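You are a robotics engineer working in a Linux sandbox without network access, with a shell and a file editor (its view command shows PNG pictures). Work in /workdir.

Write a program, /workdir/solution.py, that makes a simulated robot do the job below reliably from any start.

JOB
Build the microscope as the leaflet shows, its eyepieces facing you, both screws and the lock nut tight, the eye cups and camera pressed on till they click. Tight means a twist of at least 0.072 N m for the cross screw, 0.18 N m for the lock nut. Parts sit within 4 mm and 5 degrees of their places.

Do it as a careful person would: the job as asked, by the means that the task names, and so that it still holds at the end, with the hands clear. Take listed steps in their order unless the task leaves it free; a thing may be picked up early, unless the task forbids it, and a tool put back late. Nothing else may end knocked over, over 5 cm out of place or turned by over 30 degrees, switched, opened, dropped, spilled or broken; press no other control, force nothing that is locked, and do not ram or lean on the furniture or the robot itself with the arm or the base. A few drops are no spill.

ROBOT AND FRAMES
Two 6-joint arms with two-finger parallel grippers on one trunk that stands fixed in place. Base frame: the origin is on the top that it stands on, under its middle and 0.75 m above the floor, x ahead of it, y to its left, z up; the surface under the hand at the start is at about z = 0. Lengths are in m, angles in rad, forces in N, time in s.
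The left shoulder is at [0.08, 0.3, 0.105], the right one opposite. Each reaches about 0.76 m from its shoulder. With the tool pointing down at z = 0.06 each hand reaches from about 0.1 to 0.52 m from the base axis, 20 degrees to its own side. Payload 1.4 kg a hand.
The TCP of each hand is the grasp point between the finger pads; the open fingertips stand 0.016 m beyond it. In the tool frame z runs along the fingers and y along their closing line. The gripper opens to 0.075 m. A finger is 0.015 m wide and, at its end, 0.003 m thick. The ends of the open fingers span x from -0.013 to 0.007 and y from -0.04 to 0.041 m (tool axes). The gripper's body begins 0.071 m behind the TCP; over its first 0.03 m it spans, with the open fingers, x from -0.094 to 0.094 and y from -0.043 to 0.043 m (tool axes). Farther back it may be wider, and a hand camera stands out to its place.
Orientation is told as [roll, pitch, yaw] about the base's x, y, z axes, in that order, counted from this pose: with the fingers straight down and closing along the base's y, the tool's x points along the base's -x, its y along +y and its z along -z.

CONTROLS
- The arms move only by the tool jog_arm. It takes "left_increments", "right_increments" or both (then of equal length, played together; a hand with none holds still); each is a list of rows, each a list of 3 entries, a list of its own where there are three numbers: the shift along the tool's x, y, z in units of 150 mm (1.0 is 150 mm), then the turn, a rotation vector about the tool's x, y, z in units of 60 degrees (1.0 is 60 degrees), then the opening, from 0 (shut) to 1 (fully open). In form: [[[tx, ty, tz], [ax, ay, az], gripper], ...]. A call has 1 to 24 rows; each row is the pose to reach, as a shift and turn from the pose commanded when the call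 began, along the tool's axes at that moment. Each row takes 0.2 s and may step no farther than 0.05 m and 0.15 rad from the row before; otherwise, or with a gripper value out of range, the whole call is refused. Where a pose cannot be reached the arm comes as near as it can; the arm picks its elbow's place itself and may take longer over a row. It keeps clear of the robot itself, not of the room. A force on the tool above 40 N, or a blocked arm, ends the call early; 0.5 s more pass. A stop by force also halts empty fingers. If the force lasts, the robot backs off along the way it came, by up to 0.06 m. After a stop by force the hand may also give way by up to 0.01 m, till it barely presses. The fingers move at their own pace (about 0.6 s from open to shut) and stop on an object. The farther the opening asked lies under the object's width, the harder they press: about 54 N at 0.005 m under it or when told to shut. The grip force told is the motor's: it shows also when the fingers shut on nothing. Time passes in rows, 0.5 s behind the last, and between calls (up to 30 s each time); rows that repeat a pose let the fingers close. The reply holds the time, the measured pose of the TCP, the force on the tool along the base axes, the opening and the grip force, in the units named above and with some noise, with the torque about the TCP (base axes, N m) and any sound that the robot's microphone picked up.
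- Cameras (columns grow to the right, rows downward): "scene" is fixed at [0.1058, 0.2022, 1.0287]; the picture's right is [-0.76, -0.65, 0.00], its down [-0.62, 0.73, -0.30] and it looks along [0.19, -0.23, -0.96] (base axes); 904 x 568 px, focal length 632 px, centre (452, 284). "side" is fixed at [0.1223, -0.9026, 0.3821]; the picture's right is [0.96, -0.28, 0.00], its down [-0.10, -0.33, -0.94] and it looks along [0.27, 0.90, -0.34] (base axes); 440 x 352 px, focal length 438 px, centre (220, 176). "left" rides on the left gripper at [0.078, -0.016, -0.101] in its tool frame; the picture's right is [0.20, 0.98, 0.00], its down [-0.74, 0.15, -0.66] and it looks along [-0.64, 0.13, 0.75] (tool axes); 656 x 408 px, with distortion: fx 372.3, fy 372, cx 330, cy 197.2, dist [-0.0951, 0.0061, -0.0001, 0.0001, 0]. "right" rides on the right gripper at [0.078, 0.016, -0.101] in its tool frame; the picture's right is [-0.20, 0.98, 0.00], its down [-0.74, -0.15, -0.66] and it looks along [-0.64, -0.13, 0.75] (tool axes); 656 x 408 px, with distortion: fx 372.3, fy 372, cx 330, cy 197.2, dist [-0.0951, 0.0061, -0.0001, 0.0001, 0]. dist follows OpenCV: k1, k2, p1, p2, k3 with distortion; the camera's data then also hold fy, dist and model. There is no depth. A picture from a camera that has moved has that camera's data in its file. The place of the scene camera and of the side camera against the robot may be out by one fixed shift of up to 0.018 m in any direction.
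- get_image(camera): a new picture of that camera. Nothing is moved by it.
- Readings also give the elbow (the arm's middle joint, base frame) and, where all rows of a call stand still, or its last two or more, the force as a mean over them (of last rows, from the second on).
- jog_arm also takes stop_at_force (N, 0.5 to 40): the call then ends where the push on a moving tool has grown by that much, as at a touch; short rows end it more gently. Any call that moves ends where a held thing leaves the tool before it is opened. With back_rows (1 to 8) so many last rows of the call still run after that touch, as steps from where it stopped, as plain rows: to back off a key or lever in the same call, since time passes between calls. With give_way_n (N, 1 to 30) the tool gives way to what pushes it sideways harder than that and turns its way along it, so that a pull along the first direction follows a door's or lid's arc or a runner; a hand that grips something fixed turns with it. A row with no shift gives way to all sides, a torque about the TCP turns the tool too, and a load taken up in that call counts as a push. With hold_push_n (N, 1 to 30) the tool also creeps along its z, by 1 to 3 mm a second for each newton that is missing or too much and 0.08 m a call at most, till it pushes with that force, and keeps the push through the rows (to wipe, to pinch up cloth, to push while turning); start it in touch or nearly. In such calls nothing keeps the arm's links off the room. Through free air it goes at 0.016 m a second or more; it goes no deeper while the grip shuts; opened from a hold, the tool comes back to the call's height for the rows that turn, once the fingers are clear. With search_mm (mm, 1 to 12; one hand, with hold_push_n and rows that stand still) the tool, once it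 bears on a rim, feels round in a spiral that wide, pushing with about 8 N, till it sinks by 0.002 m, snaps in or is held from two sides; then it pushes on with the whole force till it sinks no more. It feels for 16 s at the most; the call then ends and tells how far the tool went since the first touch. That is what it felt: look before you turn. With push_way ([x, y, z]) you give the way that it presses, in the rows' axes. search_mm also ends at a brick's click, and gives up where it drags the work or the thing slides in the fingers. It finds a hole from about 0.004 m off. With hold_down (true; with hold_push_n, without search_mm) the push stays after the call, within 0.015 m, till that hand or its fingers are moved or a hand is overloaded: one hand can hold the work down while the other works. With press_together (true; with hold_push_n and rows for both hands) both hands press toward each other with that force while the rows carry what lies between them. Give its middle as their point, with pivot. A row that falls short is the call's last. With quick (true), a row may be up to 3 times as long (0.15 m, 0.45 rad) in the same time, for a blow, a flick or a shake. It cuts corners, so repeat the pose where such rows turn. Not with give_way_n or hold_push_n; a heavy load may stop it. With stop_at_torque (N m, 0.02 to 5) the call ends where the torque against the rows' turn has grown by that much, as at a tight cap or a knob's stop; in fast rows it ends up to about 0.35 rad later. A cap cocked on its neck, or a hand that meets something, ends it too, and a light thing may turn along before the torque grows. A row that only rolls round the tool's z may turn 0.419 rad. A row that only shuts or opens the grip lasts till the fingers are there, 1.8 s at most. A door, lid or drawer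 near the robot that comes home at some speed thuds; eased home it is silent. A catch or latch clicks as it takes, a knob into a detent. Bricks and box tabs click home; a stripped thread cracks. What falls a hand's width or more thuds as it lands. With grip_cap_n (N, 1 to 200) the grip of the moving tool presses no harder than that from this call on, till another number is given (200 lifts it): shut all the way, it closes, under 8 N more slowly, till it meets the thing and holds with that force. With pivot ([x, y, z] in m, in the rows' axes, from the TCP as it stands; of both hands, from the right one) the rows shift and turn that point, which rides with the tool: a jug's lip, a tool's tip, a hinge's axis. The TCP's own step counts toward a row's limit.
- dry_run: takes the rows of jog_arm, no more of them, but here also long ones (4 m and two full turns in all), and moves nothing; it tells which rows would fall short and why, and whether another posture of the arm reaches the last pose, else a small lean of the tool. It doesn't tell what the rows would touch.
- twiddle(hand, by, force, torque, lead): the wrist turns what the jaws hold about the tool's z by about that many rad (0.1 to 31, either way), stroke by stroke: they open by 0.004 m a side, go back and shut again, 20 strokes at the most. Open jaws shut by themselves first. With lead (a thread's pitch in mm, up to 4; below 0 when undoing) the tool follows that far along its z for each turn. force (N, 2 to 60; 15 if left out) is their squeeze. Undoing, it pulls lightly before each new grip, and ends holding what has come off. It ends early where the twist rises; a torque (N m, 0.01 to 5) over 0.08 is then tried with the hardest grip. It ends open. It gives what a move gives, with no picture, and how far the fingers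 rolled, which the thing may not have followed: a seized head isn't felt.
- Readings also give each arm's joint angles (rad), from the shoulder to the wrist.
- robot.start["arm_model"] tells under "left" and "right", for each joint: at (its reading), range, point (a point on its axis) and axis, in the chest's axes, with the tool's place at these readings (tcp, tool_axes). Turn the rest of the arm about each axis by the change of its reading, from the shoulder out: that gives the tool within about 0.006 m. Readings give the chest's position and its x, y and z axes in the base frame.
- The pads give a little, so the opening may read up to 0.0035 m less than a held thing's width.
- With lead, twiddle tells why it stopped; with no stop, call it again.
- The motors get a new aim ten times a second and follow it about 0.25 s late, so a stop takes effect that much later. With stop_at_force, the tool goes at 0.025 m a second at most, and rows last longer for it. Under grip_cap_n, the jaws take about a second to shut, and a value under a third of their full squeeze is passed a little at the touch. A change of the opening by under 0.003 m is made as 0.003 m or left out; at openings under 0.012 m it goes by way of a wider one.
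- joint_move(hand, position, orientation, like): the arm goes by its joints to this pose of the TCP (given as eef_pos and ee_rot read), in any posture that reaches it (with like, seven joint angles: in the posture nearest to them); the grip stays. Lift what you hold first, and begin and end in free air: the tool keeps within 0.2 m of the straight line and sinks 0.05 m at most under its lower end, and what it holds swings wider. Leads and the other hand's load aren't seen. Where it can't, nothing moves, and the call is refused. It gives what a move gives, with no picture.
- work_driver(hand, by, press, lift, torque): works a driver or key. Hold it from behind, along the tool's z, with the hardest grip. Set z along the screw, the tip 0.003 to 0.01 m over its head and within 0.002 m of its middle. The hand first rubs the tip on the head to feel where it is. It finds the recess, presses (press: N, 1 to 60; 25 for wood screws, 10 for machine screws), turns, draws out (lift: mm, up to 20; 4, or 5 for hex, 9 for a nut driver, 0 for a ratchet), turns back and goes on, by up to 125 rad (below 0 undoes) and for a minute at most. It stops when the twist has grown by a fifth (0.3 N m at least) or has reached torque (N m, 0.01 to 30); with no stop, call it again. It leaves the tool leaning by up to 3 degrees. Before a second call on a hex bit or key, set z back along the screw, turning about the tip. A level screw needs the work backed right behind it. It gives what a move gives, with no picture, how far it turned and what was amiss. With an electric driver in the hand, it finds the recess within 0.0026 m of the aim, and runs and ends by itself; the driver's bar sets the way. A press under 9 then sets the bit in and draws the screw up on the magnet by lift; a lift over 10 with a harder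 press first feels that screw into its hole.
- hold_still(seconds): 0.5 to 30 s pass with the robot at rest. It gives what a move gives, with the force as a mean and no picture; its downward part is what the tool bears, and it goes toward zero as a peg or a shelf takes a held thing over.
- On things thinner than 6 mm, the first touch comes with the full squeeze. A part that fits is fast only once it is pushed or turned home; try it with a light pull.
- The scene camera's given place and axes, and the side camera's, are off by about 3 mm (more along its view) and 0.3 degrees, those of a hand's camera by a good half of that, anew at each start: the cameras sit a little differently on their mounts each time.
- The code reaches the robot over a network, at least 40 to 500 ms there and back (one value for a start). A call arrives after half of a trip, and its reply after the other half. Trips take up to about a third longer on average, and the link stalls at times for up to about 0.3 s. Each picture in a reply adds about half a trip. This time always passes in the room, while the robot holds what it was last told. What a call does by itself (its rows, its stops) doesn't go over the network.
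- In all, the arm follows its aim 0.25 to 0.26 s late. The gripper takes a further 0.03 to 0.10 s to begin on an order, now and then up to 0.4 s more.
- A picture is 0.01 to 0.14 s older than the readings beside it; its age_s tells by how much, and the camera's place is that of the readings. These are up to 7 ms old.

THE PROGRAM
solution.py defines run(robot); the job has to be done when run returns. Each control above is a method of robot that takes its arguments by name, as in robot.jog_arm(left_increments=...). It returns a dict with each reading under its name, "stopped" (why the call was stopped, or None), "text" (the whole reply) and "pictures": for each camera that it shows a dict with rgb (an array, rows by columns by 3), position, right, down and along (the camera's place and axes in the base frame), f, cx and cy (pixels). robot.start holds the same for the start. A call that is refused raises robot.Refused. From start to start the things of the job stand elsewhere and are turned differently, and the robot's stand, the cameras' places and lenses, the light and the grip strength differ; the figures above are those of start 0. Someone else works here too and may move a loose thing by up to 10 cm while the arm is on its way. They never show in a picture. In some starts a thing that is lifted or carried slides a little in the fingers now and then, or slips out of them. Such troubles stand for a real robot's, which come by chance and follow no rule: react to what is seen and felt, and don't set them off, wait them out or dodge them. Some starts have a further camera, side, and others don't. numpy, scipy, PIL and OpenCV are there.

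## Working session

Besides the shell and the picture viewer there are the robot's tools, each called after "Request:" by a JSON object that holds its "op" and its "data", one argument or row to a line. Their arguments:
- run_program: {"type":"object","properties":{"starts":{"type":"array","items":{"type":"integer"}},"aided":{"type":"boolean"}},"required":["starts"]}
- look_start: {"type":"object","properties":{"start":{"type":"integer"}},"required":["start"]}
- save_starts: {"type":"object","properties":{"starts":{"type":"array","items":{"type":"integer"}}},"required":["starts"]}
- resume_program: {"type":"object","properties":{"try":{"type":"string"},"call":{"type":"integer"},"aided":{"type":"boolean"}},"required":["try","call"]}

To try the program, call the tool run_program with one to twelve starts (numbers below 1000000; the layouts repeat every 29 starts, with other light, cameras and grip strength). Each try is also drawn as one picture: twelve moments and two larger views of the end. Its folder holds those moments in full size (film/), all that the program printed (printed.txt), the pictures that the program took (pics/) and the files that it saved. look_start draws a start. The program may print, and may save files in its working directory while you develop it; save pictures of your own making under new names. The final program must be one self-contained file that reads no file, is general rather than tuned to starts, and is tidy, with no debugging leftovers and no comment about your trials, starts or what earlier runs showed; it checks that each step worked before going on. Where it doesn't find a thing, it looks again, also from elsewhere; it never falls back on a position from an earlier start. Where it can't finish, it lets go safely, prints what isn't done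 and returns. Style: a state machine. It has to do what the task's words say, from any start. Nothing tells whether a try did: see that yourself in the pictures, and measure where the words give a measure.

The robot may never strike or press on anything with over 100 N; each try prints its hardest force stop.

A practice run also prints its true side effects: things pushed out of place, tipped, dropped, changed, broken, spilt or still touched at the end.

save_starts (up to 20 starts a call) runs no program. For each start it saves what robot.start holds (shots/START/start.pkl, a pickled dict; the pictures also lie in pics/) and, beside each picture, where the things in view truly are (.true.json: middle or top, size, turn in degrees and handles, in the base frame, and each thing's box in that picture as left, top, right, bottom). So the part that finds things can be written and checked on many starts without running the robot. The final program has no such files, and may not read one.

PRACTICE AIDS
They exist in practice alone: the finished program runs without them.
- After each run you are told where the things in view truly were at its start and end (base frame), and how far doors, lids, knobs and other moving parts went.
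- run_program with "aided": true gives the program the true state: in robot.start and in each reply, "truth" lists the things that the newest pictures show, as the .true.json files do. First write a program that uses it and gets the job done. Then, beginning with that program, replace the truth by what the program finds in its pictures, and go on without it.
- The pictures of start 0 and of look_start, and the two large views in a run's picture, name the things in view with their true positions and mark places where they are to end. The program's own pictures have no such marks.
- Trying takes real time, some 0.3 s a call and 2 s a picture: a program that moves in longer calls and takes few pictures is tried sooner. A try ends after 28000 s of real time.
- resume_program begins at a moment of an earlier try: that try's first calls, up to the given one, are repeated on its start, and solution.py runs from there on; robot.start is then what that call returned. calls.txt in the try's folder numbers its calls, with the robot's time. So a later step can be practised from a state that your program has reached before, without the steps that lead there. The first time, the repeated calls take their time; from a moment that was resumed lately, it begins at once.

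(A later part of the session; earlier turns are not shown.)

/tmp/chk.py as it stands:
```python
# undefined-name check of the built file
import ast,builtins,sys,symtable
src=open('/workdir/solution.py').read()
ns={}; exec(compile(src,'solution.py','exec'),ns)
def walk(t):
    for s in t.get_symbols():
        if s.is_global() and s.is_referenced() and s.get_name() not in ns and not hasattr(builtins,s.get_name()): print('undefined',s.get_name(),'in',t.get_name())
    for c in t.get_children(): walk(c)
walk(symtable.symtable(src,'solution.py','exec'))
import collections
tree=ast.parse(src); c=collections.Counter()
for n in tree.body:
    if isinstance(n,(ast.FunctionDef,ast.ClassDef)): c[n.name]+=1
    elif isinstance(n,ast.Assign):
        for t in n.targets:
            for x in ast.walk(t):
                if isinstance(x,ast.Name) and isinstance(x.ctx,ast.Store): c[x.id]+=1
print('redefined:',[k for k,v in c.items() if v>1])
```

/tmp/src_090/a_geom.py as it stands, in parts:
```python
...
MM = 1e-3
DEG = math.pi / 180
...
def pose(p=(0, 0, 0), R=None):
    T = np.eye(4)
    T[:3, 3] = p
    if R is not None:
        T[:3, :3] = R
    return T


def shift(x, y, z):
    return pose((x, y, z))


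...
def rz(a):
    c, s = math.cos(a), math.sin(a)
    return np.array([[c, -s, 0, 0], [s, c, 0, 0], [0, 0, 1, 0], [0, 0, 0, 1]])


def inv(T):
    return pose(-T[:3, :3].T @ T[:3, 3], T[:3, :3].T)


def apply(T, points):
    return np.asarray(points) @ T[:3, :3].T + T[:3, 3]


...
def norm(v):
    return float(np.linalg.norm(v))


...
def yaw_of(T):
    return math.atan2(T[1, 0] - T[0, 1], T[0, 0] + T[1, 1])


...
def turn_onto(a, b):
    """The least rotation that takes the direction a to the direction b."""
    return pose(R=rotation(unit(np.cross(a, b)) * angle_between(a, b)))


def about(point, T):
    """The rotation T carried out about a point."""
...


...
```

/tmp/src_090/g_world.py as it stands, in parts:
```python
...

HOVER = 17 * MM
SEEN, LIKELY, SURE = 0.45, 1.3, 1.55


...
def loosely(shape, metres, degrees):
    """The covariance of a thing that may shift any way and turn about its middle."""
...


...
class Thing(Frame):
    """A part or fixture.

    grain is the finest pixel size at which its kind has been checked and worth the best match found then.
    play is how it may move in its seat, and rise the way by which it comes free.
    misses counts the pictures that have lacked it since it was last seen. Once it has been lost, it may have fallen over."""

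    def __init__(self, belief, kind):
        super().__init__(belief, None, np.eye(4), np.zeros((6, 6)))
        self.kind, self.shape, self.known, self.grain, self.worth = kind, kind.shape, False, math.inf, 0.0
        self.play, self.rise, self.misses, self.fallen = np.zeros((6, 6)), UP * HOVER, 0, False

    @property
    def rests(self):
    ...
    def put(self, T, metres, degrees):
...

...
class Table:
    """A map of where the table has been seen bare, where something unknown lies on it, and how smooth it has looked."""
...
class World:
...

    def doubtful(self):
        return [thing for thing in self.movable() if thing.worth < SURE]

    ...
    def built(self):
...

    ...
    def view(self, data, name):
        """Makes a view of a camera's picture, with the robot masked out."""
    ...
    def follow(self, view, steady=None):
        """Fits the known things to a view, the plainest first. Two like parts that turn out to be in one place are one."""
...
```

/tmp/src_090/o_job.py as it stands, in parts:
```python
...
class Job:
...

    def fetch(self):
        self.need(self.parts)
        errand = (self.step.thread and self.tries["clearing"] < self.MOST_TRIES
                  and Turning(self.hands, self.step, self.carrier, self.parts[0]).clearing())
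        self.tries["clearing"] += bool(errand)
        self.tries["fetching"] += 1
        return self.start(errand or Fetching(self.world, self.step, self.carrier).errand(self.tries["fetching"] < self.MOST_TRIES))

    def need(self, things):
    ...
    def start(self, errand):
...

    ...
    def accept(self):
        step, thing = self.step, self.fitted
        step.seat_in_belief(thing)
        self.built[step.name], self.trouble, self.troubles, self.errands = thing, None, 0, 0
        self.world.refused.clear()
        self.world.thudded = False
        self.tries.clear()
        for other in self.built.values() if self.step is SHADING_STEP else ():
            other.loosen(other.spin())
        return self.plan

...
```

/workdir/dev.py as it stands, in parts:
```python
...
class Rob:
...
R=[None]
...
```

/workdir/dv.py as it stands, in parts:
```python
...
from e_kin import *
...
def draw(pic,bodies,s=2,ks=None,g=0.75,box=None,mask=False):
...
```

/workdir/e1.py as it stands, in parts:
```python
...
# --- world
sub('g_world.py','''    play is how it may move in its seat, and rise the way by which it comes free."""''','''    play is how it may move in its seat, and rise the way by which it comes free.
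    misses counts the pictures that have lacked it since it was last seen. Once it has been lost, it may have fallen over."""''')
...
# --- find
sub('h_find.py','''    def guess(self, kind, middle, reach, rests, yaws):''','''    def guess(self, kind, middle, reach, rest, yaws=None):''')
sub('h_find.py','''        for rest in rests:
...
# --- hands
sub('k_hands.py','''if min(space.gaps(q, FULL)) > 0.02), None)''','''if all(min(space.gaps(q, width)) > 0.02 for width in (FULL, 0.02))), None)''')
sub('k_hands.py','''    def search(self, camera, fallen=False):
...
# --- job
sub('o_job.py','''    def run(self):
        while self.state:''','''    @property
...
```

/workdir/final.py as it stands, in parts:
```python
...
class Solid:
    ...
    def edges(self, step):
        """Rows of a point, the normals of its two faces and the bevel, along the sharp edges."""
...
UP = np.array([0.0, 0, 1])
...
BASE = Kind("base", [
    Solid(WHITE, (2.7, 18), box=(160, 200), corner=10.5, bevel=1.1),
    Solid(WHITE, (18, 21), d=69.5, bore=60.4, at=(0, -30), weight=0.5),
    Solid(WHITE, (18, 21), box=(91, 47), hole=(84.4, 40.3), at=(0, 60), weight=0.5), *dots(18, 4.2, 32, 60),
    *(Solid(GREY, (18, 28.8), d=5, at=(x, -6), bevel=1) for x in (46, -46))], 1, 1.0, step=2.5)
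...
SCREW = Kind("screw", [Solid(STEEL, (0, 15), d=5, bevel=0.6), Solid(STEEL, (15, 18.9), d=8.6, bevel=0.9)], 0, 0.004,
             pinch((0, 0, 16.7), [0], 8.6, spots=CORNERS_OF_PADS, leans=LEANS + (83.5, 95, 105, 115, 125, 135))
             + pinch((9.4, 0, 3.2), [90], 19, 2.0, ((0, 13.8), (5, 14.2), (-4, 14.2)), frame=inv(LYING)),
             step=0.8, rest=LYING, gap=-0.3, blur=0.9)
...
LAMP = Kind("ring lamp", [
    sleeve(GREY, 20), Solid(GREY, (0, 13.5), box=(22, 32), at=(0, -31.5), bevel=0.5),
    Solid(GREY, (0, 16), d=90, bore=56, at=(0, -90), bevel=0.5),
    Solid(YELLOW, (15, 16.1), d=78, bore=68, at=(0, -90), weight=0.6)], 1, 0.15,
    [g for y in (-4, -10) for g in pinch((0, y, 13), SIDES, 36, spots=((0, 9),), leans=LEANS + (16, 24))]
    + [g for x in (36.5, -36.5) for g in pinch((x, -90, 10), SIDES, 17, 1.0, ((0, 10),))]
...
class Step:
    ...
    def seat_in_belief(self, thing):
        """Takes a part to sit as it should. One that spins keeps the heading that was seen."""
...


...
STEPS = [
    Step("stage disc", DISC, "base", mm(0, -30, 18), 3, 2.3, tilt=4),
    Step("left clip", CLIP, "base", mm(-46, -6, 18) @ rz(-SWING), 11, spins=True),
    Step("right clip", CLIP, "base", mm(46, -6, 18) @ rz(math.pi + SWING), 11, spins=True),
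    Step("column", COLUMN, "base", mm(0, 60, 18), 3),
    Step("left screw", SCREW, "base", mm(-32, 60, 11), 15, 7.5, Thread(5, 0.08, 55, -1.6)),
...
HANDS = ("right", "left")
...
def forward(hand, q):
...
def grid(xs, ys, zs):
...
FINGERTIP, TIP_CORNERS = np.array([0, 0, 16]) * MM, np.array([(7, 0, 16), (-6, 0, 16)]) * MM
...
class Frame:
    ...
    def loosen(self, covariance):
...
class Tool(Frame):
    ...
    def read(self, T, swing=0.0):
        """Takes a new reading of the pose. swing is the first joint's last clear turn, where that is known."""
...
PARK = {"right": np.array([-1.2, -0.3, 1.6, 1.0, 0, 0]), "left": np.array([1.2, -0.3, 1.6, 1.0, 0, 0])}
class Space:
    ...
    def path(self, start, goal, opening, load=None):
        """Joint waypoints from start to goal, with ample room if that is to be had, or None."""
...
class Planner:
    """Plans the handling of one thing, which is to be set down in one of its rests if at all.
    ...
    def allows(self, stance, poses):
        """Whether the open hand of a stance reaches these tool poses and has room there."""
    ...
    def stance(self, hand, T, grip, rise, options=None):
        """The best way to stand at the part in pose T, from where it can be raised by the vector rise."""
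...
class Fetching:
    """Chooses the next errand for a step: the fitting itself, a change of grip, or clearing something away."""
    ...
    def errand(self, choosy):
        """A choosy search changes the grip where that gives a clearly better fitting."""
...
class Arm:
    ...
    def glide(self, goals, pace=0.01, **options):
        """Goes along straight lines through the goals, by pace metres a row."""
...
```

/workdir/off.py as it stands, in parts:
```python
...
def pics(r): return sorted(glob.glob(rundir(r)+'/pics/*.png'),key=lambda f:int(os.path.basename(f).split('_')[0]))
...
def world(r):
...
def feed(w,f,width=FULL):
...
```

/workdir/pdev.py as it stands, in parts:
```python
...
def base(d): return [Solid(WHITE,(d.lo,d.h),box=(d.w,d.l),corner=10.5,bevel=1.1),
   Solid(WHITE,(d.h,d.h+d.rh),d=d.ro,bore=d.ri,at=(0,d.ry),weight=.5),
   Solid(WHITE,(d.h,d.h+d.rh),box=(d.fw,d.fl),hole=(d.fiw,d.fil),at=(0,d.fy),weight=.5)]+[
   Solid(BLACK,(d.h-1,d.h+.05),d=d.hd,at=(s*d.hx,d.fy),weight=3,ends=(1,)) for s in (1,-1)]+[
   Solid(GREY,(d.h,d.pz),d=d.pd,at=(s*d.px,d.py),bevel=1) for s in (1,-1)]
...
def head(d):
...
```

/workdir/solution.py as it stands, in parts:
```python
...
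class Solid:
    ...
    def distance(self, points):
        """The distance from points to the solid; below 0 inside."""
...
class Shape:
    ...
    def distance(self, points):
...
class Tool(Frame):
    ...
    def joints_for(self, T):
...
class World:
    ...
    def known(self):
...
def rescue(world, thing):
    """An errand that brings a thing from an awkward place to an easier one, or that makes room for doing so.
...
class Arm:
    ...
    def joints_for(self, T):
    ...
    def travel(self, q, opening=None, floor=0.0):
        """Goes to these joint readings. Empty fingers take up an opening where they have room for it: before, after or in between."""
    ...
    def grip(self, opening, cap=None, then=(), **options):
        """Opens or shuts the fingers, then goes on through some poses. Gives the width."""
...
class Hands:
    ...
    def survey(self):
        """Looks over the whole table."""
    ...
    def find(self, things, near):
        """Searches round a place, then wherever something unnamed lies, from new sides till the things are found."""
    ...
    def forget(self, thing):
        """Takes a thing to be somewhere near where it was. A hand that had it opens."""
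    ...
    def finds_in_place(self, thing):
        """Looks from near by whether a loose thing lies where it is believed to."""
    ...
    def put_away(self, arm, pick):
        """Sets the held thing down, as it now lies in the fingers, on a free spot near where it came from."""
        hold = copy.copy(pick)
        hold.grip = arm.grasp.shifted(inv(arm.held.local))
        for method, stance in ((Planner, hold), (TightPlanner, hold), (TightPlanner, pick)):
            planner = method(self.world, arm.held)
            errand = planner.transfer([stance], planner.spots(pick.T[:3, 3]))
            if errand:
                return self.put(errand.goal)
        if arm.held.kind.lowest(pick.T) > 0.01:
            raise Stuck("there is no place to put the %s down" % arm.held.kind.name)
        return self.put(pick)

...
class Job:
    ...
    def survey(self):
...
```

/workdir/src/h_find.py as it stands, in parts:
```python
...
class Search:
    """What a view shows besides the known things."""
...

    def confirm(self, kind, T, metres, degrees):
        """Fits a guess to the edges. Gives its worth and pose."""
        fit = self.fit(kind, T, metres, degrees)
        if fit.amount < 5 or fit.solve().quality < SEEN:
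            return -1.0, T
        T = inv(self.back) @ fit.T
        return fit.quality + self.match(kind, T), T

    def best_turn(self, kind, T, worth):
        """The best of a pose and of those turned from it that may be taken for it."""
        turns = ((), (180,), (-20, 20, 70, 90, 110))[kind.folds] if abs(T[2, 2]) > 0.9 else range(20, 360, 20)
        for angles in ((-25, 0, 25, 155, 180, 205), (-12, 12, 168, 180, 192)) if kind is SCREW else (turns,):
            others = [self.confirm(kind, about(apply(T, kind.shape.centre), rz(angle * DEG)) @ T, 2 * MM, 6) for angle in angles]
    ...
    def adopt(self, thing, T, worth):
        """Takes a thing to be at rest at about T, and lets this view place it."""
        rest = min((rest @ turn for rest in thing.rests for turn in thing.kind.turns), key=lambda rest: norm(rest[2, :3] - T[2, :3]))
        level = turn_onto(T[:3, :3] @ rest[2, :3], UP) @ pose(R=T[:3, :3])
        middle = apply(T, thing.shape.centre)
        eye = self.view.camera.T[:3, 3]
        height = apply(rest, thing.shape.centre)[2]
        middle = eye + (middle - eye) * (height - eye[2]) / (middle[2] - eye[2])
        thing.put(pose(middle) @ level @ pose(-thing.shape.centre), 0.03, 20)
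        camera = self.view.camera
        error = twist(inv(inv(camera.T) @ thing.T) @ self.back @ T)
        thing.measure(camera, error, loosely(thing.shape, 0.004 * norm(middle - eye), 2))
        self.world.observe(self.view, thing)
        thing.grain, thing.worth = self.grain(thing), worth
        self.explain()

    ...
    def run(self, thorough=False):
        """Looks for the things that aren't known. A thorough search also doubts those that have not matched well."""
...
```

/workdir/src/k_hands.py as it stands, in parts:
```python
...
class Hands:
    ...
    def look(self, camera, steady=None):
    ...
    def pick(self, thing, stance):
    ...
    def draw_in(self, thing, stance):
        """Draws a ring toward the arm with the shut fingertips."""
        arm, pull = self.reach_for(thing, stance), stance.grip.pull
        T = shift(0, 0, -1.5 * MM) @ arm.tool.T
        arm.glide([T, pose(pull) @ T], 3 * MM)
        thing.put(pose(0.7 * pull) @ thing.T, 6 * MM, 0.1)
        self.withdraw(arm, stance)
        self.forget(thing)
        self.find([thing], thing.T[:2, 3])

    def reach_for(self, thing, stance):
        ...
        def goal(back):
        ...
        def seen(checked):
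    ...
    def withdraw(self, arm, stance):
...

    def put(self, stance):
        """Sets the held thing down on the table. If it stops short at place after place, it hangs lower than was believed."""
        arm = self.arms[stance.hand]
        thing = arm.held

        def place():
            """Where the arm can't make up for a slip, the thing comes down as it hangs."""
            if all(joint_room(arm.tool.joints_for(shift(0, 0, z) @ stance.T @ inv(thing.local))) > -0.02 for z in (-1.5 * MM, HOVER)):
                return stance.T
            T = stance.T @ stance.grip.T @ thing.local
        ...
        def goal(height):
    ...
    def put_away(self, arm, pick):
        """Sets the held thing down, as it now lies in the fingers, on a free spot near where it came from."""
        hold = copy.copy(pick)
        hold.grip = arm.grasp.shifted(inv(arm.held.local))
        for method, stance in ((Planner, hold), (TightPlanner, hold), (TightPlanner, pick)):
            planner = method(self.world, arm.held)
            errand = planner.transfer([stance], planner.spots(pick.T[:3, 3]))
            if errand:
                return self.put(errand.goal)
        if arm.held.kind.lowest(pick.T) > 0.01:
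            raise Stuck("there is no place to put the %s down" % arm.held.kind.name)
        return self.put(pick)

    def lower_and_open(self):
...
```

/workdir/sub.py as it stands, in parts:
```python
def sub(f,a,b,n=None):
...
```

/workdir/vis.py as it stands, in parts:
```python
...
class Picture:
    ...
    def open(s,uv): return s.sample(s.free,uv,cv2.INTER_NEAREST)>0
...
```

View /workdir/v/a.png

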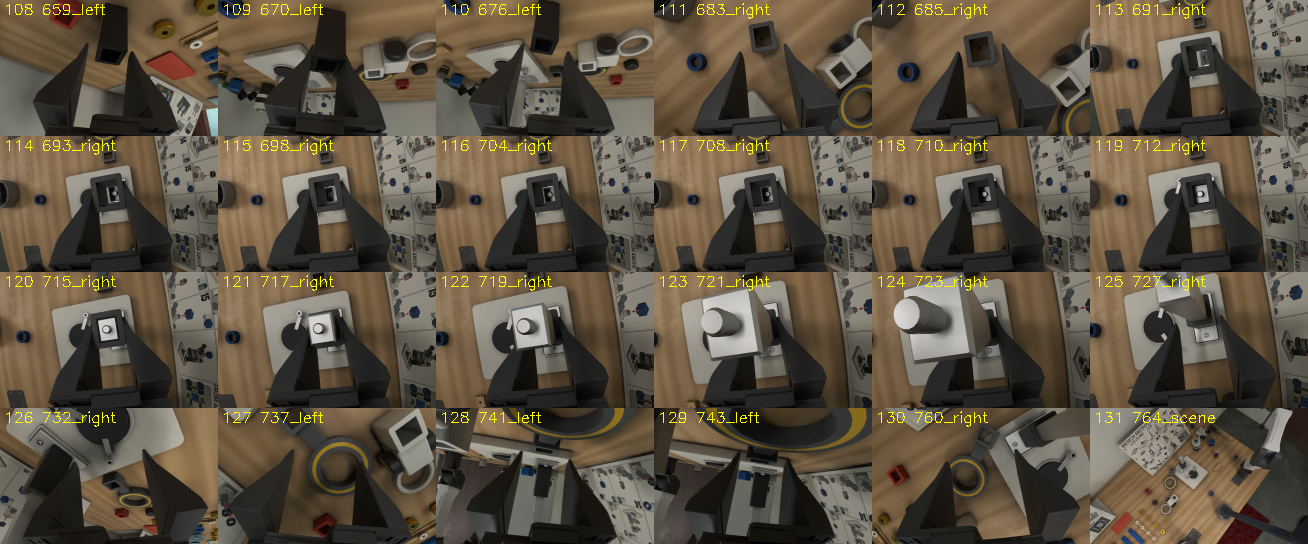

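```bash
cd /workdir && grep -n "class Stuck" -A4 src/*.py; sed -n 152,172p src/g_world.py; grep -n "def about" -A4 src/a_geom.py; grep -n "def turn_onto" -A3 src/a_geom.py;  grep -n "def grid" -A3 src/*.py; python3 - <<'E'
from sub import sub
sub('g_world.py','''    misses counts the pictures that have lacked it since it was last seen. Once it has been lost, it may have fallen over."""''',
'''    misses counts the pictures that have lacked it since it was last seen. Once it has been lost, it may have fallen over,
    and flips counts how often it has then been taken to lie another way."""''')
sub('g_world.py','''self.play, self.rise, self.misses, self.fallen = np.zeros((6, 6)), UP * HOVER, 0, False''','''self.play, self.rise, self.misses, self.fallen, self.flips = np.zeros((6, 6)), UP * HOVER, 0, False, 0''')
sub('g_world.py','''    def doubtful(self):''','''    def propped(self, kind, T):
        """The pose, if any, in which a dropped part that lies about as in T rests with one end on the base."""
        points, slab = apply(T, kind.skin), BASE.shape.solids[0].corners.max(0)
        over = (np.abs(apply(inv(self.base.T), points)[:, :2]) < slab[:2]).all(1)
        if kind not in self.dropped or not self.base.known or not 0 < over.mean() < 0.5:
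            return []
        steps, middle = np.linspace(-0.5, 0.5, 81), points.mean(0)
        slopes = grid(steps, steps, 1.0)
        lifts = (over * slab[2] - (points - middle) @ slopes.T.astype(np.float32).T.T.T.T if False else over * slab[2] - slopes @ (points - middle).T).max(1)
        best = (lifts / np.linalg.norm(slopes, axis=1)).argmin()
        X = about(middle, turn_onto(slopes[best], UP)) @ T
        return [shift(0, 0, (over * slab[2] - apply(X, kind.skin)[:, 2]).max()) @ X]

    def doubtful(self):''')
sub('g_world.py','''(over * slab[2] - (points - middle) @ slopes.T.astype(np.float32).T.T.T.T if False else over * slab[2] - slopes @ (points - middle).T).max(1)
        best = (lifts / np.linalg.norm(slopes, axis=1)).argmin()
        X = about(middle, turn_onto(slopes[best], UP)) @ T''','''(over * slab[2] - ups @ (points - middle).T).max(1)
        X = about(middle, turn_onto(ups[lifts.argmin()], UP)) @ T''')
sub('g_world.py','''        slopes = grid(steps, steps, 1.0)
''','''        ups = grid(steps, steps, 1.0)
        ups /= np.linalg.norm(ups, axis=1, keepdims=True)
''')
sub('h_find.py','''    def confirm(self, kind, T, metres, degrees):
        """Fits a guess to the edges. Gives its worth and pose."""
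        fit''','''    def confirm(self, kind, T, metres, degrees):
        """The better of a guess and of the same with one end on the base, each fitted to the edges."""
        found = [self.fitted(kind, T, metres, degrees)]
        for _ in range(2):
            for X in self.world.propped(kind, T):
                worth, T = self.fitted(kind, X, metres, degrees)
                found.append((worth - 0.1, T))
        return max(found, key=lambda option: option[0])

    def fitted(self, kind, T, metres, degrees):
        """Fits a guess to the edges. Gives its worth and pose."""
        fit''')
sub('h_find.py','''        thing.put(pose(middle) @ level @ pose(-thing.shape.centre), 0.03, 20)
        camera = self.view.camera
''','''        flat, camera = pose(middle) @ level @ pose(-thing.shape.centre), self.view.camera
        X = min([flat] + self.world.propped(thing.kind, T), key=lambda X: norm(X[2, :3] - T[2, :3]))
        thing.put(X, 0.03, 20)
        if X is not flat:
            thing.loosen(loosely(thing.shape, 1.5 * MM, 2))
''')
E
cat > t122.py <<'E'
from off import *
import h_find,time
def nt(*a):
    s=' '.join(map(fmt,a))
    if 'lamp' in s: print(s[:150])
h_find.note=g_world.note=nt
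r='90_124'; w,st=world(r); fs=pics(r)
w.base.put(shift(.349,-.067,0)@rz(-90*DEG),1*MM,.5); built={'base':w.base}
for s,t in zip(STEPS,w.things[1:]):
    if s.kind is LAMP: L=t; break
    s.place(t,built[s.carrier]); s.seat_in_belief(t); built[s.name]=t
L.fallen=True; w.dropped.add(LAMP); ims=[]
for k in map(int,sys.argv[1:]):
    for h in HANDS: w.tools[h].read(forward(h,PARK[h]))
    t=time.time(); v=w.follow(feed(w,fs[k])); s=Search(w,v); s.run(True)
    print(k,os.path.basename(fs[k]),L.known and (apply(L.T,L.shape.centre).round(3),L.T[2,:3].round(2),round(yaw_of(L.T)/DEG),v.quality.get(L)),'%.1f s'%(time.time()-t))
    back=inv(v.camera.T); vis=[t for t in v.amount if t.known]+[L]*L.known
    ims.append(cv2.resize(dv.draw(v.picture,[(t.shape,back@t.T) for t in vis],1,ks=range(len(vis)),g=0.7),(656,408)))
    if L.known and k==int(sys.argv[-1]):
        for h in HANDS: w.tools[h].read(forward(h,PARK[h]))
        s=[s for s in STEPS if s.kind is LAMP][0]; e=Fetching(w,s,built[s.carrier]).errand(True); print(e and (e.fits,e.pick.hand,e.goal.T[:3,3]))
cv2.imwrite('v/a.png',np.vstack([np.hstack(ims[:2]),np.hstack(ims[-2:])]))
E
timeout 120 python3 t122.py 130 131 190 194 2>&1 | tail -30
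```

```text
src/j_arm.py:14:class Stuck(Trouble):
src/j_arm.py-15-    """No way to go on is found among the things as they are believed to stand."""
src/j_arm.py-16-
src/j_arm.py-17-    weight = 4
src/j_arm.py-18-
    def __init__(self, start):
        self.belief = Belief()
        self.tools = {hand: Tool(self.belief, hand, inverse(hand, told_pose(start, hand))) for hand in HANDS}
        self.cameras = {hand: tool.camera for hand, tool in self.tools.items()}
        self.cameras["scene"] = Frame(self.belief, None, camera_pose(start["pictures"]["scene"]), spread(10 * MM, 0.5))
        self.things = [Thing(self.belief, kind) for kind in [BASE, *(step.kind for step in STEPS), BLOCK, LEAFLET, LEAFLET]]
        self.base, self.table, self.refused, self.mirages = self.things[0], Table(), [], []
        self.clicked = self.thudded = False
        self.dropped = set()
        self.rng = np.random.default_rng(0)
        self.blanks = {hand: Picture(start["pictures"][hand]) for hand in HANDS}

    def listen(self, reply):
        heard = " ".join(line for line in reply["text"].splitlines() if line.startswith("heard"))
        self.clicked |= "click" in heard or "snap" in heard
        self.thudded |= "thud" in heard

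    def refuses(self, hand, q):
        """Whether an attempt has failed at about these joint angles."""
        return any(hand == other and np.abs(q - p).max() < 0.2 for other, p in self.refused)

122:def about(point, T):
123-    """The rotation T carried out about a point."""
124-    return pose(point) @ T @ pose(-np.asarray(point))
125-
126-
117:def turn_onto(a, b):
118-    """The least rotation that takes the direction a to the direction b."""
119-    return pose(R=rotation(unit(np.cross(a, b)) * angle_between(a, b)))
120-
src/e_kin.py:87:def grid(xs, ys, zs):
src/e_kin.py-88-    return np.stack(np.meshgrid(xs, ys, zs), -1).reshape(-1, 3)
src/e_kin.py-89-
src/e_kin.py-90-
   patch [308 179] 80.54 0.7004 ring lamp 1.35 focus arm -1.00
130 760_right.png (array([0.42, 0.05, 0.02]), array([0.05, 0.15, 0.99]), -149, np.float64(0.6788393993512648)) 2.0 s
131 764_scene.png (array([0.42, 0.05, 0.02]), array([0.05, 0.15, 0.99]), -149, np.float64(0.780602347823375)) 2.2 s
190 951_right.png (array([0.42, 0.05, 0.02]), array([0.04, 0.15, 0.99]), -149, np.float64(0.7190787695066547)) 0.6 s
   review ring lamp 1.61 1.66
194 961_right.png (array([0.42, 0.05, 0.02]), array([0.04, 0.15, 0.99]), -149, np.float64(0.7373287130117566)) 0.6 s
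(True, 'left', array([ 0.41, -0.07,  0.1 ]))
```

View /workdir/v/a.png

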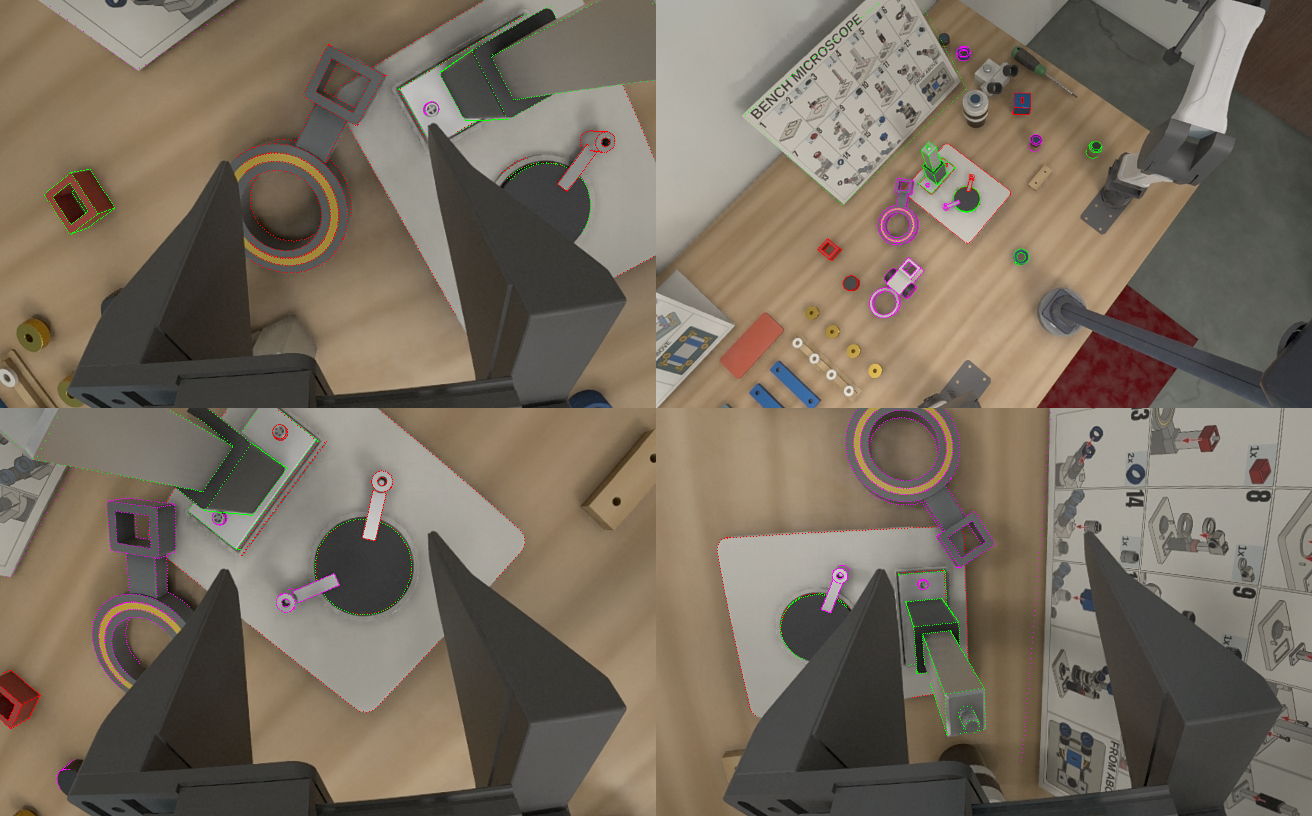

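```bash
cd /workdir && python3 - <<'E'
from sub import sub
sub('g_world.py','''        self.base, self.table, self.refused, self.mirages = self.things[0], Table(), [], []
''','''        self.base, self.table, self.mirages = self.things[0], Table(), []
        self.refused, self.berth = [], WIDE_BERTH
''')
sub('g_world.py','''np.abs(q - p).max() < 0.2 for other, p in self.refused)
''','''np.abs(q - p).max() < self.berth for other, p in self.refused)

    def forgive(self):
        self.refused, self.berth = [], WIDE_BERTH
''')
sub('g_world.py','''HOVER = 17 * MM
''','''HOVER = 17 * MM
WIDE_BERTH, NARROW_BERTH = 0.2, 0.1
''')
s=open('src/o_job.py').read().replace('self.world.refused.clear()','self.world.forgive()'); open('src/o_job.py','w').write(s)
sub('o_job.py','''    def fetch(self):
        self.need''','''    def fetch(self):
        """Chooses an errand for the step in hand. If there is no other, it may come nearer to a posture that has failed."""
        self.need''')
sub('o_job.py','''        return self.start(errand or Fetching(self.world, self.step, self.carrier).errand(self.tries["fetching"] < self.MOST_TRIES))
''','''        errand = errand or Fetching(self.world, self.step, self.carrier).errand(self.tries["fetching"] < self.MOST_TRIES)
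        if errand is None and self.world.refused and self.world.berth > NARROW_BERTH:
            self.world.berth = NARROW_BERTH
            return self.fetch
        return self.start(errand)
''')
sub('k_hands.py','''    def put(self, stance):
''','''    def put(self, stance, swung=False):
''')
sub('k_hands.py','''        self.withdraw(arm, stance)
        self.look(arm.hand)

    def put_away''','''        if swung and thing.kind is SCREW:
            self.brush(arm, stance, thing)
        self.withdraw(arm, stance)
        self.look(arm.hand)

    def brush(self, arm, stance, screw):
        """Passes the fingertips over a screw that may have swung in them, which fells it if it has come to stand on its head."""
        T, planner = shift(0, 0, 14 * MM - apply(arm.tool.T, TIP_CORNERS)[:, 2].min()) @ arm.tool.T, Planner(self.world, screw)
        ends = [T @ shift(0, side * (stance.opening / 2 + 12 * MM), 0) for side in (1, -1)]
        for end in [end for end in ends if planner.allows(stance, [end])][:1]:
            arm.glide([T], 4 * MM)
            arm.glide([end], 4 * MM)
            arm.glide([T], 4 * MM)

    def put_away''')
sub('k_hands.py','''                return self.put(errand.goal)
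''','''                return self.put(errand.goal, True)
''')
sub('k_hands.py','''        return self.put(pick)
''','''        return self.put(pick, True)
''')
E
cat rs.sh; cat dev.py | head -60; grep -n "def checkpoint" -A12 src/*.py | head -30; tail -12 src/o_job.py
```

```text
#!/bin/sh
# rs.sh TRY CALL UPTO [fixname]: write a solution.py that resumes the job (TRY - = fresh)
if [ "$1" = - ]; then R=None; else R="('$1',$2)"; fi
printf "import sys; sys.path.insert(0,'/workdir')\nfrom fixes import *\ndef run(robot): go(robot,$R,$3,${4:-None})\n" > /workdir/solution.py
# dev harness: call counting, checkpoints, overlays, truth
import sys,os,pickle,json,time,io
sys.path[:0]=['/workdir','/workdir/src']
import importlib
MODS=sorted(f[:-3] for f in os.listdir('/workdir/src') if f.endswith('.py'))
top=importlib.import_module(MODS[-1]); globals().update({k:v for k,v in vars(top).items() if not k.startswith('__')})
import dv
from t6 import KN,truth_pose,things_of,LEAF,desc
import resource
def fmt(x):
    if isinstance(x,np.ndarray):
        if x.shape==(6,): return '[%s|%s]'%(' '.join('%.1f'%(v*1e3) for v in x[:3]),' '.join('%.1f'%(v/DEG) for v in x[3:]))
        return '['+' '.join('%.3g'%v for v in x.ravel())+']'
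    return '%.4g'%x if isinstance(x,float) else str(x)
class Rob:
    def __init__(s,robot): s.r,s.n,s.start,s.Refused,s.t,s.truth=robot,0,robot.start,robot.Refused,0,None; s.log=open('log.txt','w')
    def __getattr__(s,k):
        def f(**kw):
            s.n+=1; r=getattr(s.r,k)(**kw); s.t=r.get('time_s',s.t)
            if 'truth' in r: s.truth=things_of(r['truth'])
            ex=[l for l in r.get('text','').split('\n') if not l.startswith(('time_s','left_','right_','chest','stops so far')) and 'joints allow' not in l and (k!='get_image' or 'heard' in l or 'snap' in l)]
            if ex: s.note('   !',' / '.join(ex)[:400])
            return r
        return f
    def note(s,*a): print(s.n,*map(fmt,a),file=s.log,flush=True)
R=[None]
def _note(*a): R[0].note(*a) if R[0] else print(*map(fmt,a))
for m in MODS:
    if hasattr(sys.modules[m],'note'): sys.modules[m].note=_note; sys.modules[m].desc=desc
note=_note
NAMED={}
for k,v in list(globals().items()):
    if isinstance(v,Kind):
        NAMED[k]=v; NAMED[k+'.s']=v.shape
        for i,g in enumerate(v.grips): NAMED[f'{k}.g{i}']=g
for i,st in enumerate(STEPS): NAMED[f'st{i}']=st
IDS={id(v):k for k,v in NAMED.items()}
class Pk(pickle.Pickler):
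    def persistent_id(s,o): return 'robot' if isinstance(o,Rob) else 'blanks' if type(o) is dict and isinstance(o.get('right'),Picture) else IDS.get(id(o))
class Up(pickle.Unpickler):
    def persistent_load(s,k): return R[0] if k=='robot' else World.blanks if k=='blanks' else NAMED[k]
World.blanks={h:Picture(pickle.load(open('/workdir/shots/1/start.pkl','rb'))['pictures'][h]) for h in HANDS}
def save(obj,tag):
    os.makedirs('ck',exist_ok=True); Pk(open(f'ck/{R[0].n}.pkl','wb')).dump(obj); note('== checkpoint',tag,'t=%.0f cpu=%.0f'%(R[0].t,time.process_time()))
def restore(path):
    if R[0] is not None: R[0].n=int(os.path.basename(path)[:-4])
    return Up(open(path,'rb')).load()
import zlib
_view,_follow=World.view,World.follow
def view(w,data,name):
    if R[0] is not None:
        f=io.BytesIO(); d=dict(data); d['rgb']=cv2.imencode('.png',np.asarray(d['rgb']))[1]; Pk(f).dump((w,d,name)); os.makedirs('o',exist_ok=True)
        open(f'o/{R[0].n or name}.z','wb').write(zlib.compress(f.getvalue(),1))
    return _view(w,data,name)
def brief(v): return ' '.join(f'{t.kind.name.split()[-1][:5]}:{v.amount[t]:.0f}/{q:.2f}' for t,q in v.quality.items())
def follow(w,v,*a,**k):
    _follow(w,v,*a,**k)
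    if R[0] is not None: note('  look',brief(v))
    return v
World.view,World.follow=view,follow
src/o_job.py:290:def checkpoint(job):
src/o_job.py-291-    pass
                self.undone.append("the " + step.name)
            elif step.spins and abs(step.offset(self.built[step.name])[5]) > 5 * DEG:
                self.undone.append("the heading of the " + step.name)
        print("Not done: %s." % ", ".join(self.undone) if self.undone else "The microscope is built.")


def run(robot):
    Job(robot).run()


def checkpoint(job):
    pass
```

```bash
cd /workdir && cat > t123.py <<'E'
from dev import *
def go2(robot):
    R[0]=rob=Rob(robot); job=Job(rob); h=job.hands; w=h.world; h.survey()
    sc=[t for t in w.things if t.kind is SCREW and t.known][0]
    pick=[s for s in Planner(w,sc).all_picks][0]; h.pick(sc,pick); arm=h.arms[pick.hand]
    h.put_away(arm,pick); print('screw after brush',h.finds_in_place(sc),sc.T[:3,3])
    L=[t for t in w.things if t.kind is LAMP][0]; p=Planner(w,L); done=False
    for pick in p.all_picks:
        for side,along,yaw in itertools.product((1,-1),(-.04,0,.04),(0,25,-25)):
            T=w.base.T@shift(side*.068,along,0.028)@rz((90*side+yaw)*DEG)
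            if not all(t in (L,w.base) or t.shape.distance(apply(inv(t.T)@shift(0,0,-.02)@T,L.kind.skin)).min()>.01 for t in w.known()): continue
            g=p.stance(pick.hand,T,pick.grip.held,UP*HOVER)
            if g: done=True; break
        if done: break
    if not done: print('no place'); return
    h.pick(L,pick); arm=h.arms[pick.hand]; arm.travel(arm.joints_for(g.T@inv(L.local))); h.forget(L); h.withdraw(arm,g)
    print('dropped',L.kind in w.dropped); h.find([L],L.T[:2,3]); print('found',L.known,L.T[2,:3],apply(L.T,L.shape.centre))
    for k in range(3):
        try:
            e=rescue(w,L); h.pick(L,e.pick); h.put(e.goal); print('rescued',h.finds_in_place(L),apply(L.T,L.shape.centre)); break
        except Trouble as t:
            print('trouble',t); h.forget(L); h.find([L],L.T[:2,3])
E
printf "import sys; sys.path.insert(0,'/workdir')\nfrom t123 import *\ndef run(robot): go2(robot)\n" > solution.py
```

```text
(no output)
```

Request:
{"op": "run_program", "data": {
  "starts": [124,125],
  "aided": true
}}

```text
start 124: the program crashed; ended at 89 s after 34 calls; force stops 0; side effects: none; picture: runs/091_start124/film.png
truly, at the start (base frame, m): microscope base middle [0.348, -0.067, 0.015], turned -90.0 degrees; stage disc middle [0.148, 0.076, 0.004], turned -178.0 degrees; stage clip middle [0.211, -0.023, 0.009], turned -64.0 degrees; stage clip middle [0.269, 0.065, 0.009], turned -94.0 degrees; upright column middle [0.485, 0.076, 0.089], turned -85.0 degrees; long spacer middle [0.451, 0.273, 0.035], turned 26.0 degrees; ring lamp middle [0.392, 0.11, 0.01], turned 180.0 degrees; short spacer middle [0.482, 0.216, 0.01], turned -178.0 degrees; focus arm middle [0.307, 0.188, 0.025], turned 180.0 degrees; zoom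 barrel middle [0.439, -0.245, 0.051], turned -95.0 degrees; binocular head middle [0.467, -0.352, 0.031], turned -90.0 degrees; eyepiece middle [0.631, -0.353, 0.022], turned -108.0 degrees; eyepiece middle [0.283, -0.276, 0.022], turned -53.0 degrees; camera tube middle [0.165, -0.354, 0.021], turned -74.0 degrees; cross screw middle [0.146, 0.01, 0.004], turned -8.0 degrees; cross screw middle [0.138, -0.141, 0.004], turned -71.0 degrees
truly, at the end (base frame, m): microscope base middle [0.348, -0.067, 0.015], turned -90.0 degrees; stage disc middle [0.148, 0.076, 0.004], turned -178.0 degrees; stage clip middle [0.211, -0.023, 0.009], turned -64.0 degrees; stage clip middle [0.269, 0.065, 0.009], turned -94.0 degrees; upright column middle [0.485, 0.076, 0.089], turned -85.0 degrees; long spacer middle [0.451, 0.273, 0.035], turned 26.0 degrees; ring lamp middle [0.392, 0.11, 0.01], turned 180.0 degrees; short spacer middle [0.482, 0.216, 0.01], turned -178.0 degrees; focus arm middle [0.307, 0.188, 0.025], turned 180.0 degrees; zoom barrel middle [0.439, -0.245, 0.051], turned -95.0 degrees; binocular head middle [0.467, -0.352, 0.031], turned -90.0 degrees; eyepiece middle [0.631, -0.353, 0.022], turned -108.0 degrees; eyepiece middle [0.283, -0.276, 0.022], turned -53.0 degrees; camera tube middle [0.165, -0.354, 0.021], turned -74.0 degrees; cross screw middle [0.146, 0.01, 0.004], turned -8.0 degrees; cross screw middle [0.138, -0.141, 0.004], turned -71.0 degrees
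Traceback (most recent call last):
  File "solution.py", line 3, in run
    def run(robot): go2(robot)
                    ~~~^^^^^^^
  File "/workdir/t123.py", line 5, in go2
    pick=[s for s in Planner(w,sc).all_picks][0]; h.pick(sc,pick); arm=h.arms[pick.hand]
                                                  ~~~~~~^^^^^^^^^
  File "/workdir/src/k_hands.py", line 209, in pick
    arm = self.seize(thing, stance)
  File "/workdir/src/k_hands.py", line 270, in seize
    arm = self.reach_for(thing, stance)
  File "/workdir/src/k_hands.py", line 257, in reach_for
    if seen(checked) or screened:
       ~~~~^^^^^^^^^
  File "/workdir/src/k_hands.py", line 240, in seen
    check_place()
    ~~~~~~~~~~~^^
  File "/workdir/src/k_hands.py", line 235, in check_place
    raise Trouble("the %s has moved" % thing.kind.name)
j_arm.Trouble: the screw has moved

start 125: the program crashed; ended at 168 s after 64 calls; force stops 0; side effects: none; picture: runs/091_start125/film.png
truly, at the start (base frame, m): microscope base middle [0.314, -0.09, 0.015], turned -92.0 degrees; stage disc middle [0.121, -0.059, 0.004], turned 124.0 degrees; stage clip middle [0.011, -0.2, 0.009], turned -94.0 degrees; stage clip middle [0.354, -0.218, 0.009], turned 117.0 degrees; upright column middle [0.544, 0.269, 0.089], turned 177.0 degrees; long spacer middle [0.475, 0.174, 0.035], turned 71.0 degrees; ring lamp middle [0.349, 0.152, 0.01], turned -166.0 degrees; short spacer middle [0.359, 0.277, 0.01], turned 104.0 degrees; focus arm middle [0.209, 0.214, 0.025], turned -163.0 degrees; zoom barrel middle [0.418, -0.255, 0.051], turned -95.0 degrees; binocular head middle [0.545, -0.384, 0.031], turned 171.0 degrees; eyepiece middle [0.157, -0.368, 0.022], turned 18.0 degrees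; eyepiece middle [0.384, -0.322, 0.022], turned -122.0 degrees; camera tube middle [0.154, -0.155, 0.021], turned -28.0 degrees; cross screw middle [0.209, -0.349, 0.004], turned -177.0 degrees; cross screw middle [0.042, -0.104, 0.004], turned -72.0 degrees
truly, at the end (base frame, m): microscope base middle [0.314, -0.09, 0.015], turned -92.0 degrees; stage disc middle [0.121, -0.059, 0.004], turned 124.0 degrees; stage clip middle [0.011, -0.2, 0.009], turned -94.0 degrees; stage clip middle [0.354, -0.218, 0.009], turned 117.0 degrees; upright column middle [0.544, 0.269, 0.089], turned 177.0 degrees; long spacer middle [0.475, 0.174, 0.035], turned 71.0 degrees; ring lamp middle [0.42, 0.175, 0.01], turned -162.0 degrees; short spacer middle [0.359, 0.277, 0.01], turned 104.0 degrees; focus arm middle [0.209, 0.214, 0.025], turned -163.0 degrees; zoom barrel middle [0.418, -0.255, 0.051], turned -95.0 degrees; binocular head middle [0.545, -0.384, 0.031], turned 171.0 degrees; eyepiece middle [0.157, -0.368, 0.022], turned 18.0 degrees; eyepiece middle [0.384, -0.322, 0.022], turned -122.0 degrees; camera tube middle [0.154, -0.155, 0.021], turned -28.0 degrees; cross screw middle [0.234, -0.402, 0.003], turned -150.0 degrees; cross screw middle [0.042, -0.104, 0.004], turned -72.0 degrees
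screw after brush True [ 0.23 -0.4   0.  ]
Traceback (most recent call last):
  File "solution.py", line 3, in run
    def run(robot): go2(robot)
                    ~~~^^^^^^^
  File "/workdir/t123.py", line 16, in go2
    h.pick(L,pick); arm=h.arms[pick.hand]; arm.travel(arm.joints_for(g.T@inv(L.local))); h.forget(L); h.withdraw(arm,g)
    ~~~~~~^^^^^^^^
  File "/workdir/src/k_hands.py", line 209, in pick
    arm = self.seize(thing, stance)
  File "/workdir/src/k_hands.py", line 270, in seize
    arm = self.reach_for(thing, stance)
  File "/workdir/src/k_hands.py", line 260, in reach_for
    raise Lost(thing)
j_arm.Lost: the ring lamp is not in its place
```

```bash
cd /workdir && python3 build.py -s && python3 /tmp/chk.py | tail -6; cp solution.py /tmp/sol_092.py; rm -rf /tmp/src_092; cp -r src /tmp/src_092; diff /tmp/sol_090.py solution.py | grep '^>' | head -90
```

```text
3702 lines; used once: [] ; long lines: 0 ; notes: 0 0
unused in transfer {'grips', 'spots'}
undefined k in top
undefined n in top
undefined s in top
undefined lean in top
undefined roll in top
redefined: []
> WIDE_BERTH, NARROW_BERTH = 0.2, 0.1
>     misses counts the pictures that have lacked it since it was last seen. Once it has been lost, it may have fallen over,
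>     and flips counts how often it has then been taken to lie another way."""
>         self.play, self.rise, self.misses, self.fallen, self.flips = np.zeros((6, 6)), UP * HOVER, 0, False, 0
>         self.base, self.table, self.mirages = self.things[0], Table(), []
>         self.refused, self.berth = [], WIDE_BERTH
>         return any(hand == other and np.abs(q - p).max() < self.berth for other, p in self.refused)
> 
>     def forgive(self):
>         self.refused, self.berth = [], WIDE_BERTH
>     def propped(self, kind, T):
>         """The pose, if any, in which a dropped part that lies about as in T rests with one end on the base."""
>         points, slab = apply(T, kind.skin), BASE.shape.solids[0].corners.max(0)
>         over = (np.abs(apply(inv(self.base.T), points)[:, :2]) < slab[:2]).all(1)
>         if kind not in self.dropped or not self.base.known or not 0 < over.mean() < 0.5:
>             return []
>         steps, middle = np.linspace(-0.5, 0.5, 81), points.mean(0)
>         ups = grid(steps, steps, 1.0)
>         ups /= np.linalg.norm(ups, axis=1, keepdims=True)
>         lifts = (over * slab[2] - ups @ (points - middle).T).max(1)
>         X = about(middle, turn_onto(ups[lifts.argmin()], UP)) @ T
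>         return [shift(0, 0, (over * slab[2] - apply(X, kind.skin)[:, 2]).max()) @ X]
> 
>         """The better of a guess and of the same with one end on the base, each fitted to the edges."""
>         found = [self.fitted(kind, T, metres, degrees)]
>         for _ in range(2):
>             for X in self.world.propped(kind, T):
>                 worth, T = self.fitted(kind, X, metres, degrees)
>                 found.append((worth - 0.1, T))
>         return max(found, key=lambda option: option[0])
> 
>     def fitted(self, kind, T, metres, degrees):
>         flat, camera = pose(middle) @ level @ pose(-thing.shape.centre), self.view.camera
>         X = min([flat] + self.world.propped(thing.kind, T), key=lambda X: norm(X[2, :3] - T[2, :3]))
>         thing.put(X, 0.03, 20)
>         if X is not flat:
>             thing.loosen(loosely(thing.shape, 1.5 * MM, 2))
>         """Checks which way up a fallen part lies. Each change of mind takes a clearer lead than the last."""
>         worth = self.view.quality[thing] + self.match(thing.kind, thing.T) + 0.05 + 0.06 * thing.flips
>             thing.flips += 1
>         arm.tool.load, thing.flips = thing.kind.mass, 0
>     def put(self, stance, swung=False):
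>         if swung and thing.kind is SCREW:
>             self.brush(arm, stance, thing)
>     def brush(self, arm, stance, screw):
>         """Passes the fingertips over a screw that may have swung in them, which fells it if it has come to stand on its head."""
>         T, planner = shift(0, 0, 14 * MM - apply(arm.tool.T, TIP_CORNERS)[:, 2].min()) @ arm.tool.T, Planner(self.world, screw)
>         ends = [T @ shift(0, side * (stance.opening / 2 + 12 * MM), 0) for side in (1, -1)]
>         for end in [end for end in ends if planner.allows(stance, [end])][:1]:
>             arm.glide([T], 4 * MM)
>             arm.glide([end], 4 * MM)
>             arm.glide([T], 4 * MM)
> 
>                 return self.put(errand.goal, True)
>         return self.put(pick, True)
>         """Chooses an errand for the step in hand. If there is no other, it may come nearer to a posture that has failed."""
>         errand = errand or Fetching(self.world, self.step, self.carrier).errand(self.tries["fetching"] < self.MOST_TRIES)
>         if errand is None and self.world.refused and self.world.berth > NARROW_BERTH:
>             self.world.berth = NARROW_BERTH
>             return self.fetch
>         return self.start(errand)
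>         self.world.forgive()
>             self.world.forgive()
```

```bash
cd /workdir && python3 -c "
import solution as s, numpy as np
print(s.turn_onto(s.UP,s.UP)[:3,:3].tolist(), s.BASE.shape.solids[0].corners.max(0))"
```

```text
[[1.0, 0.0, 0.0], [0.0, 1.0, 0.0], [0.0, 0.0, 1.0]] [0.08  0.1   0.018]
```

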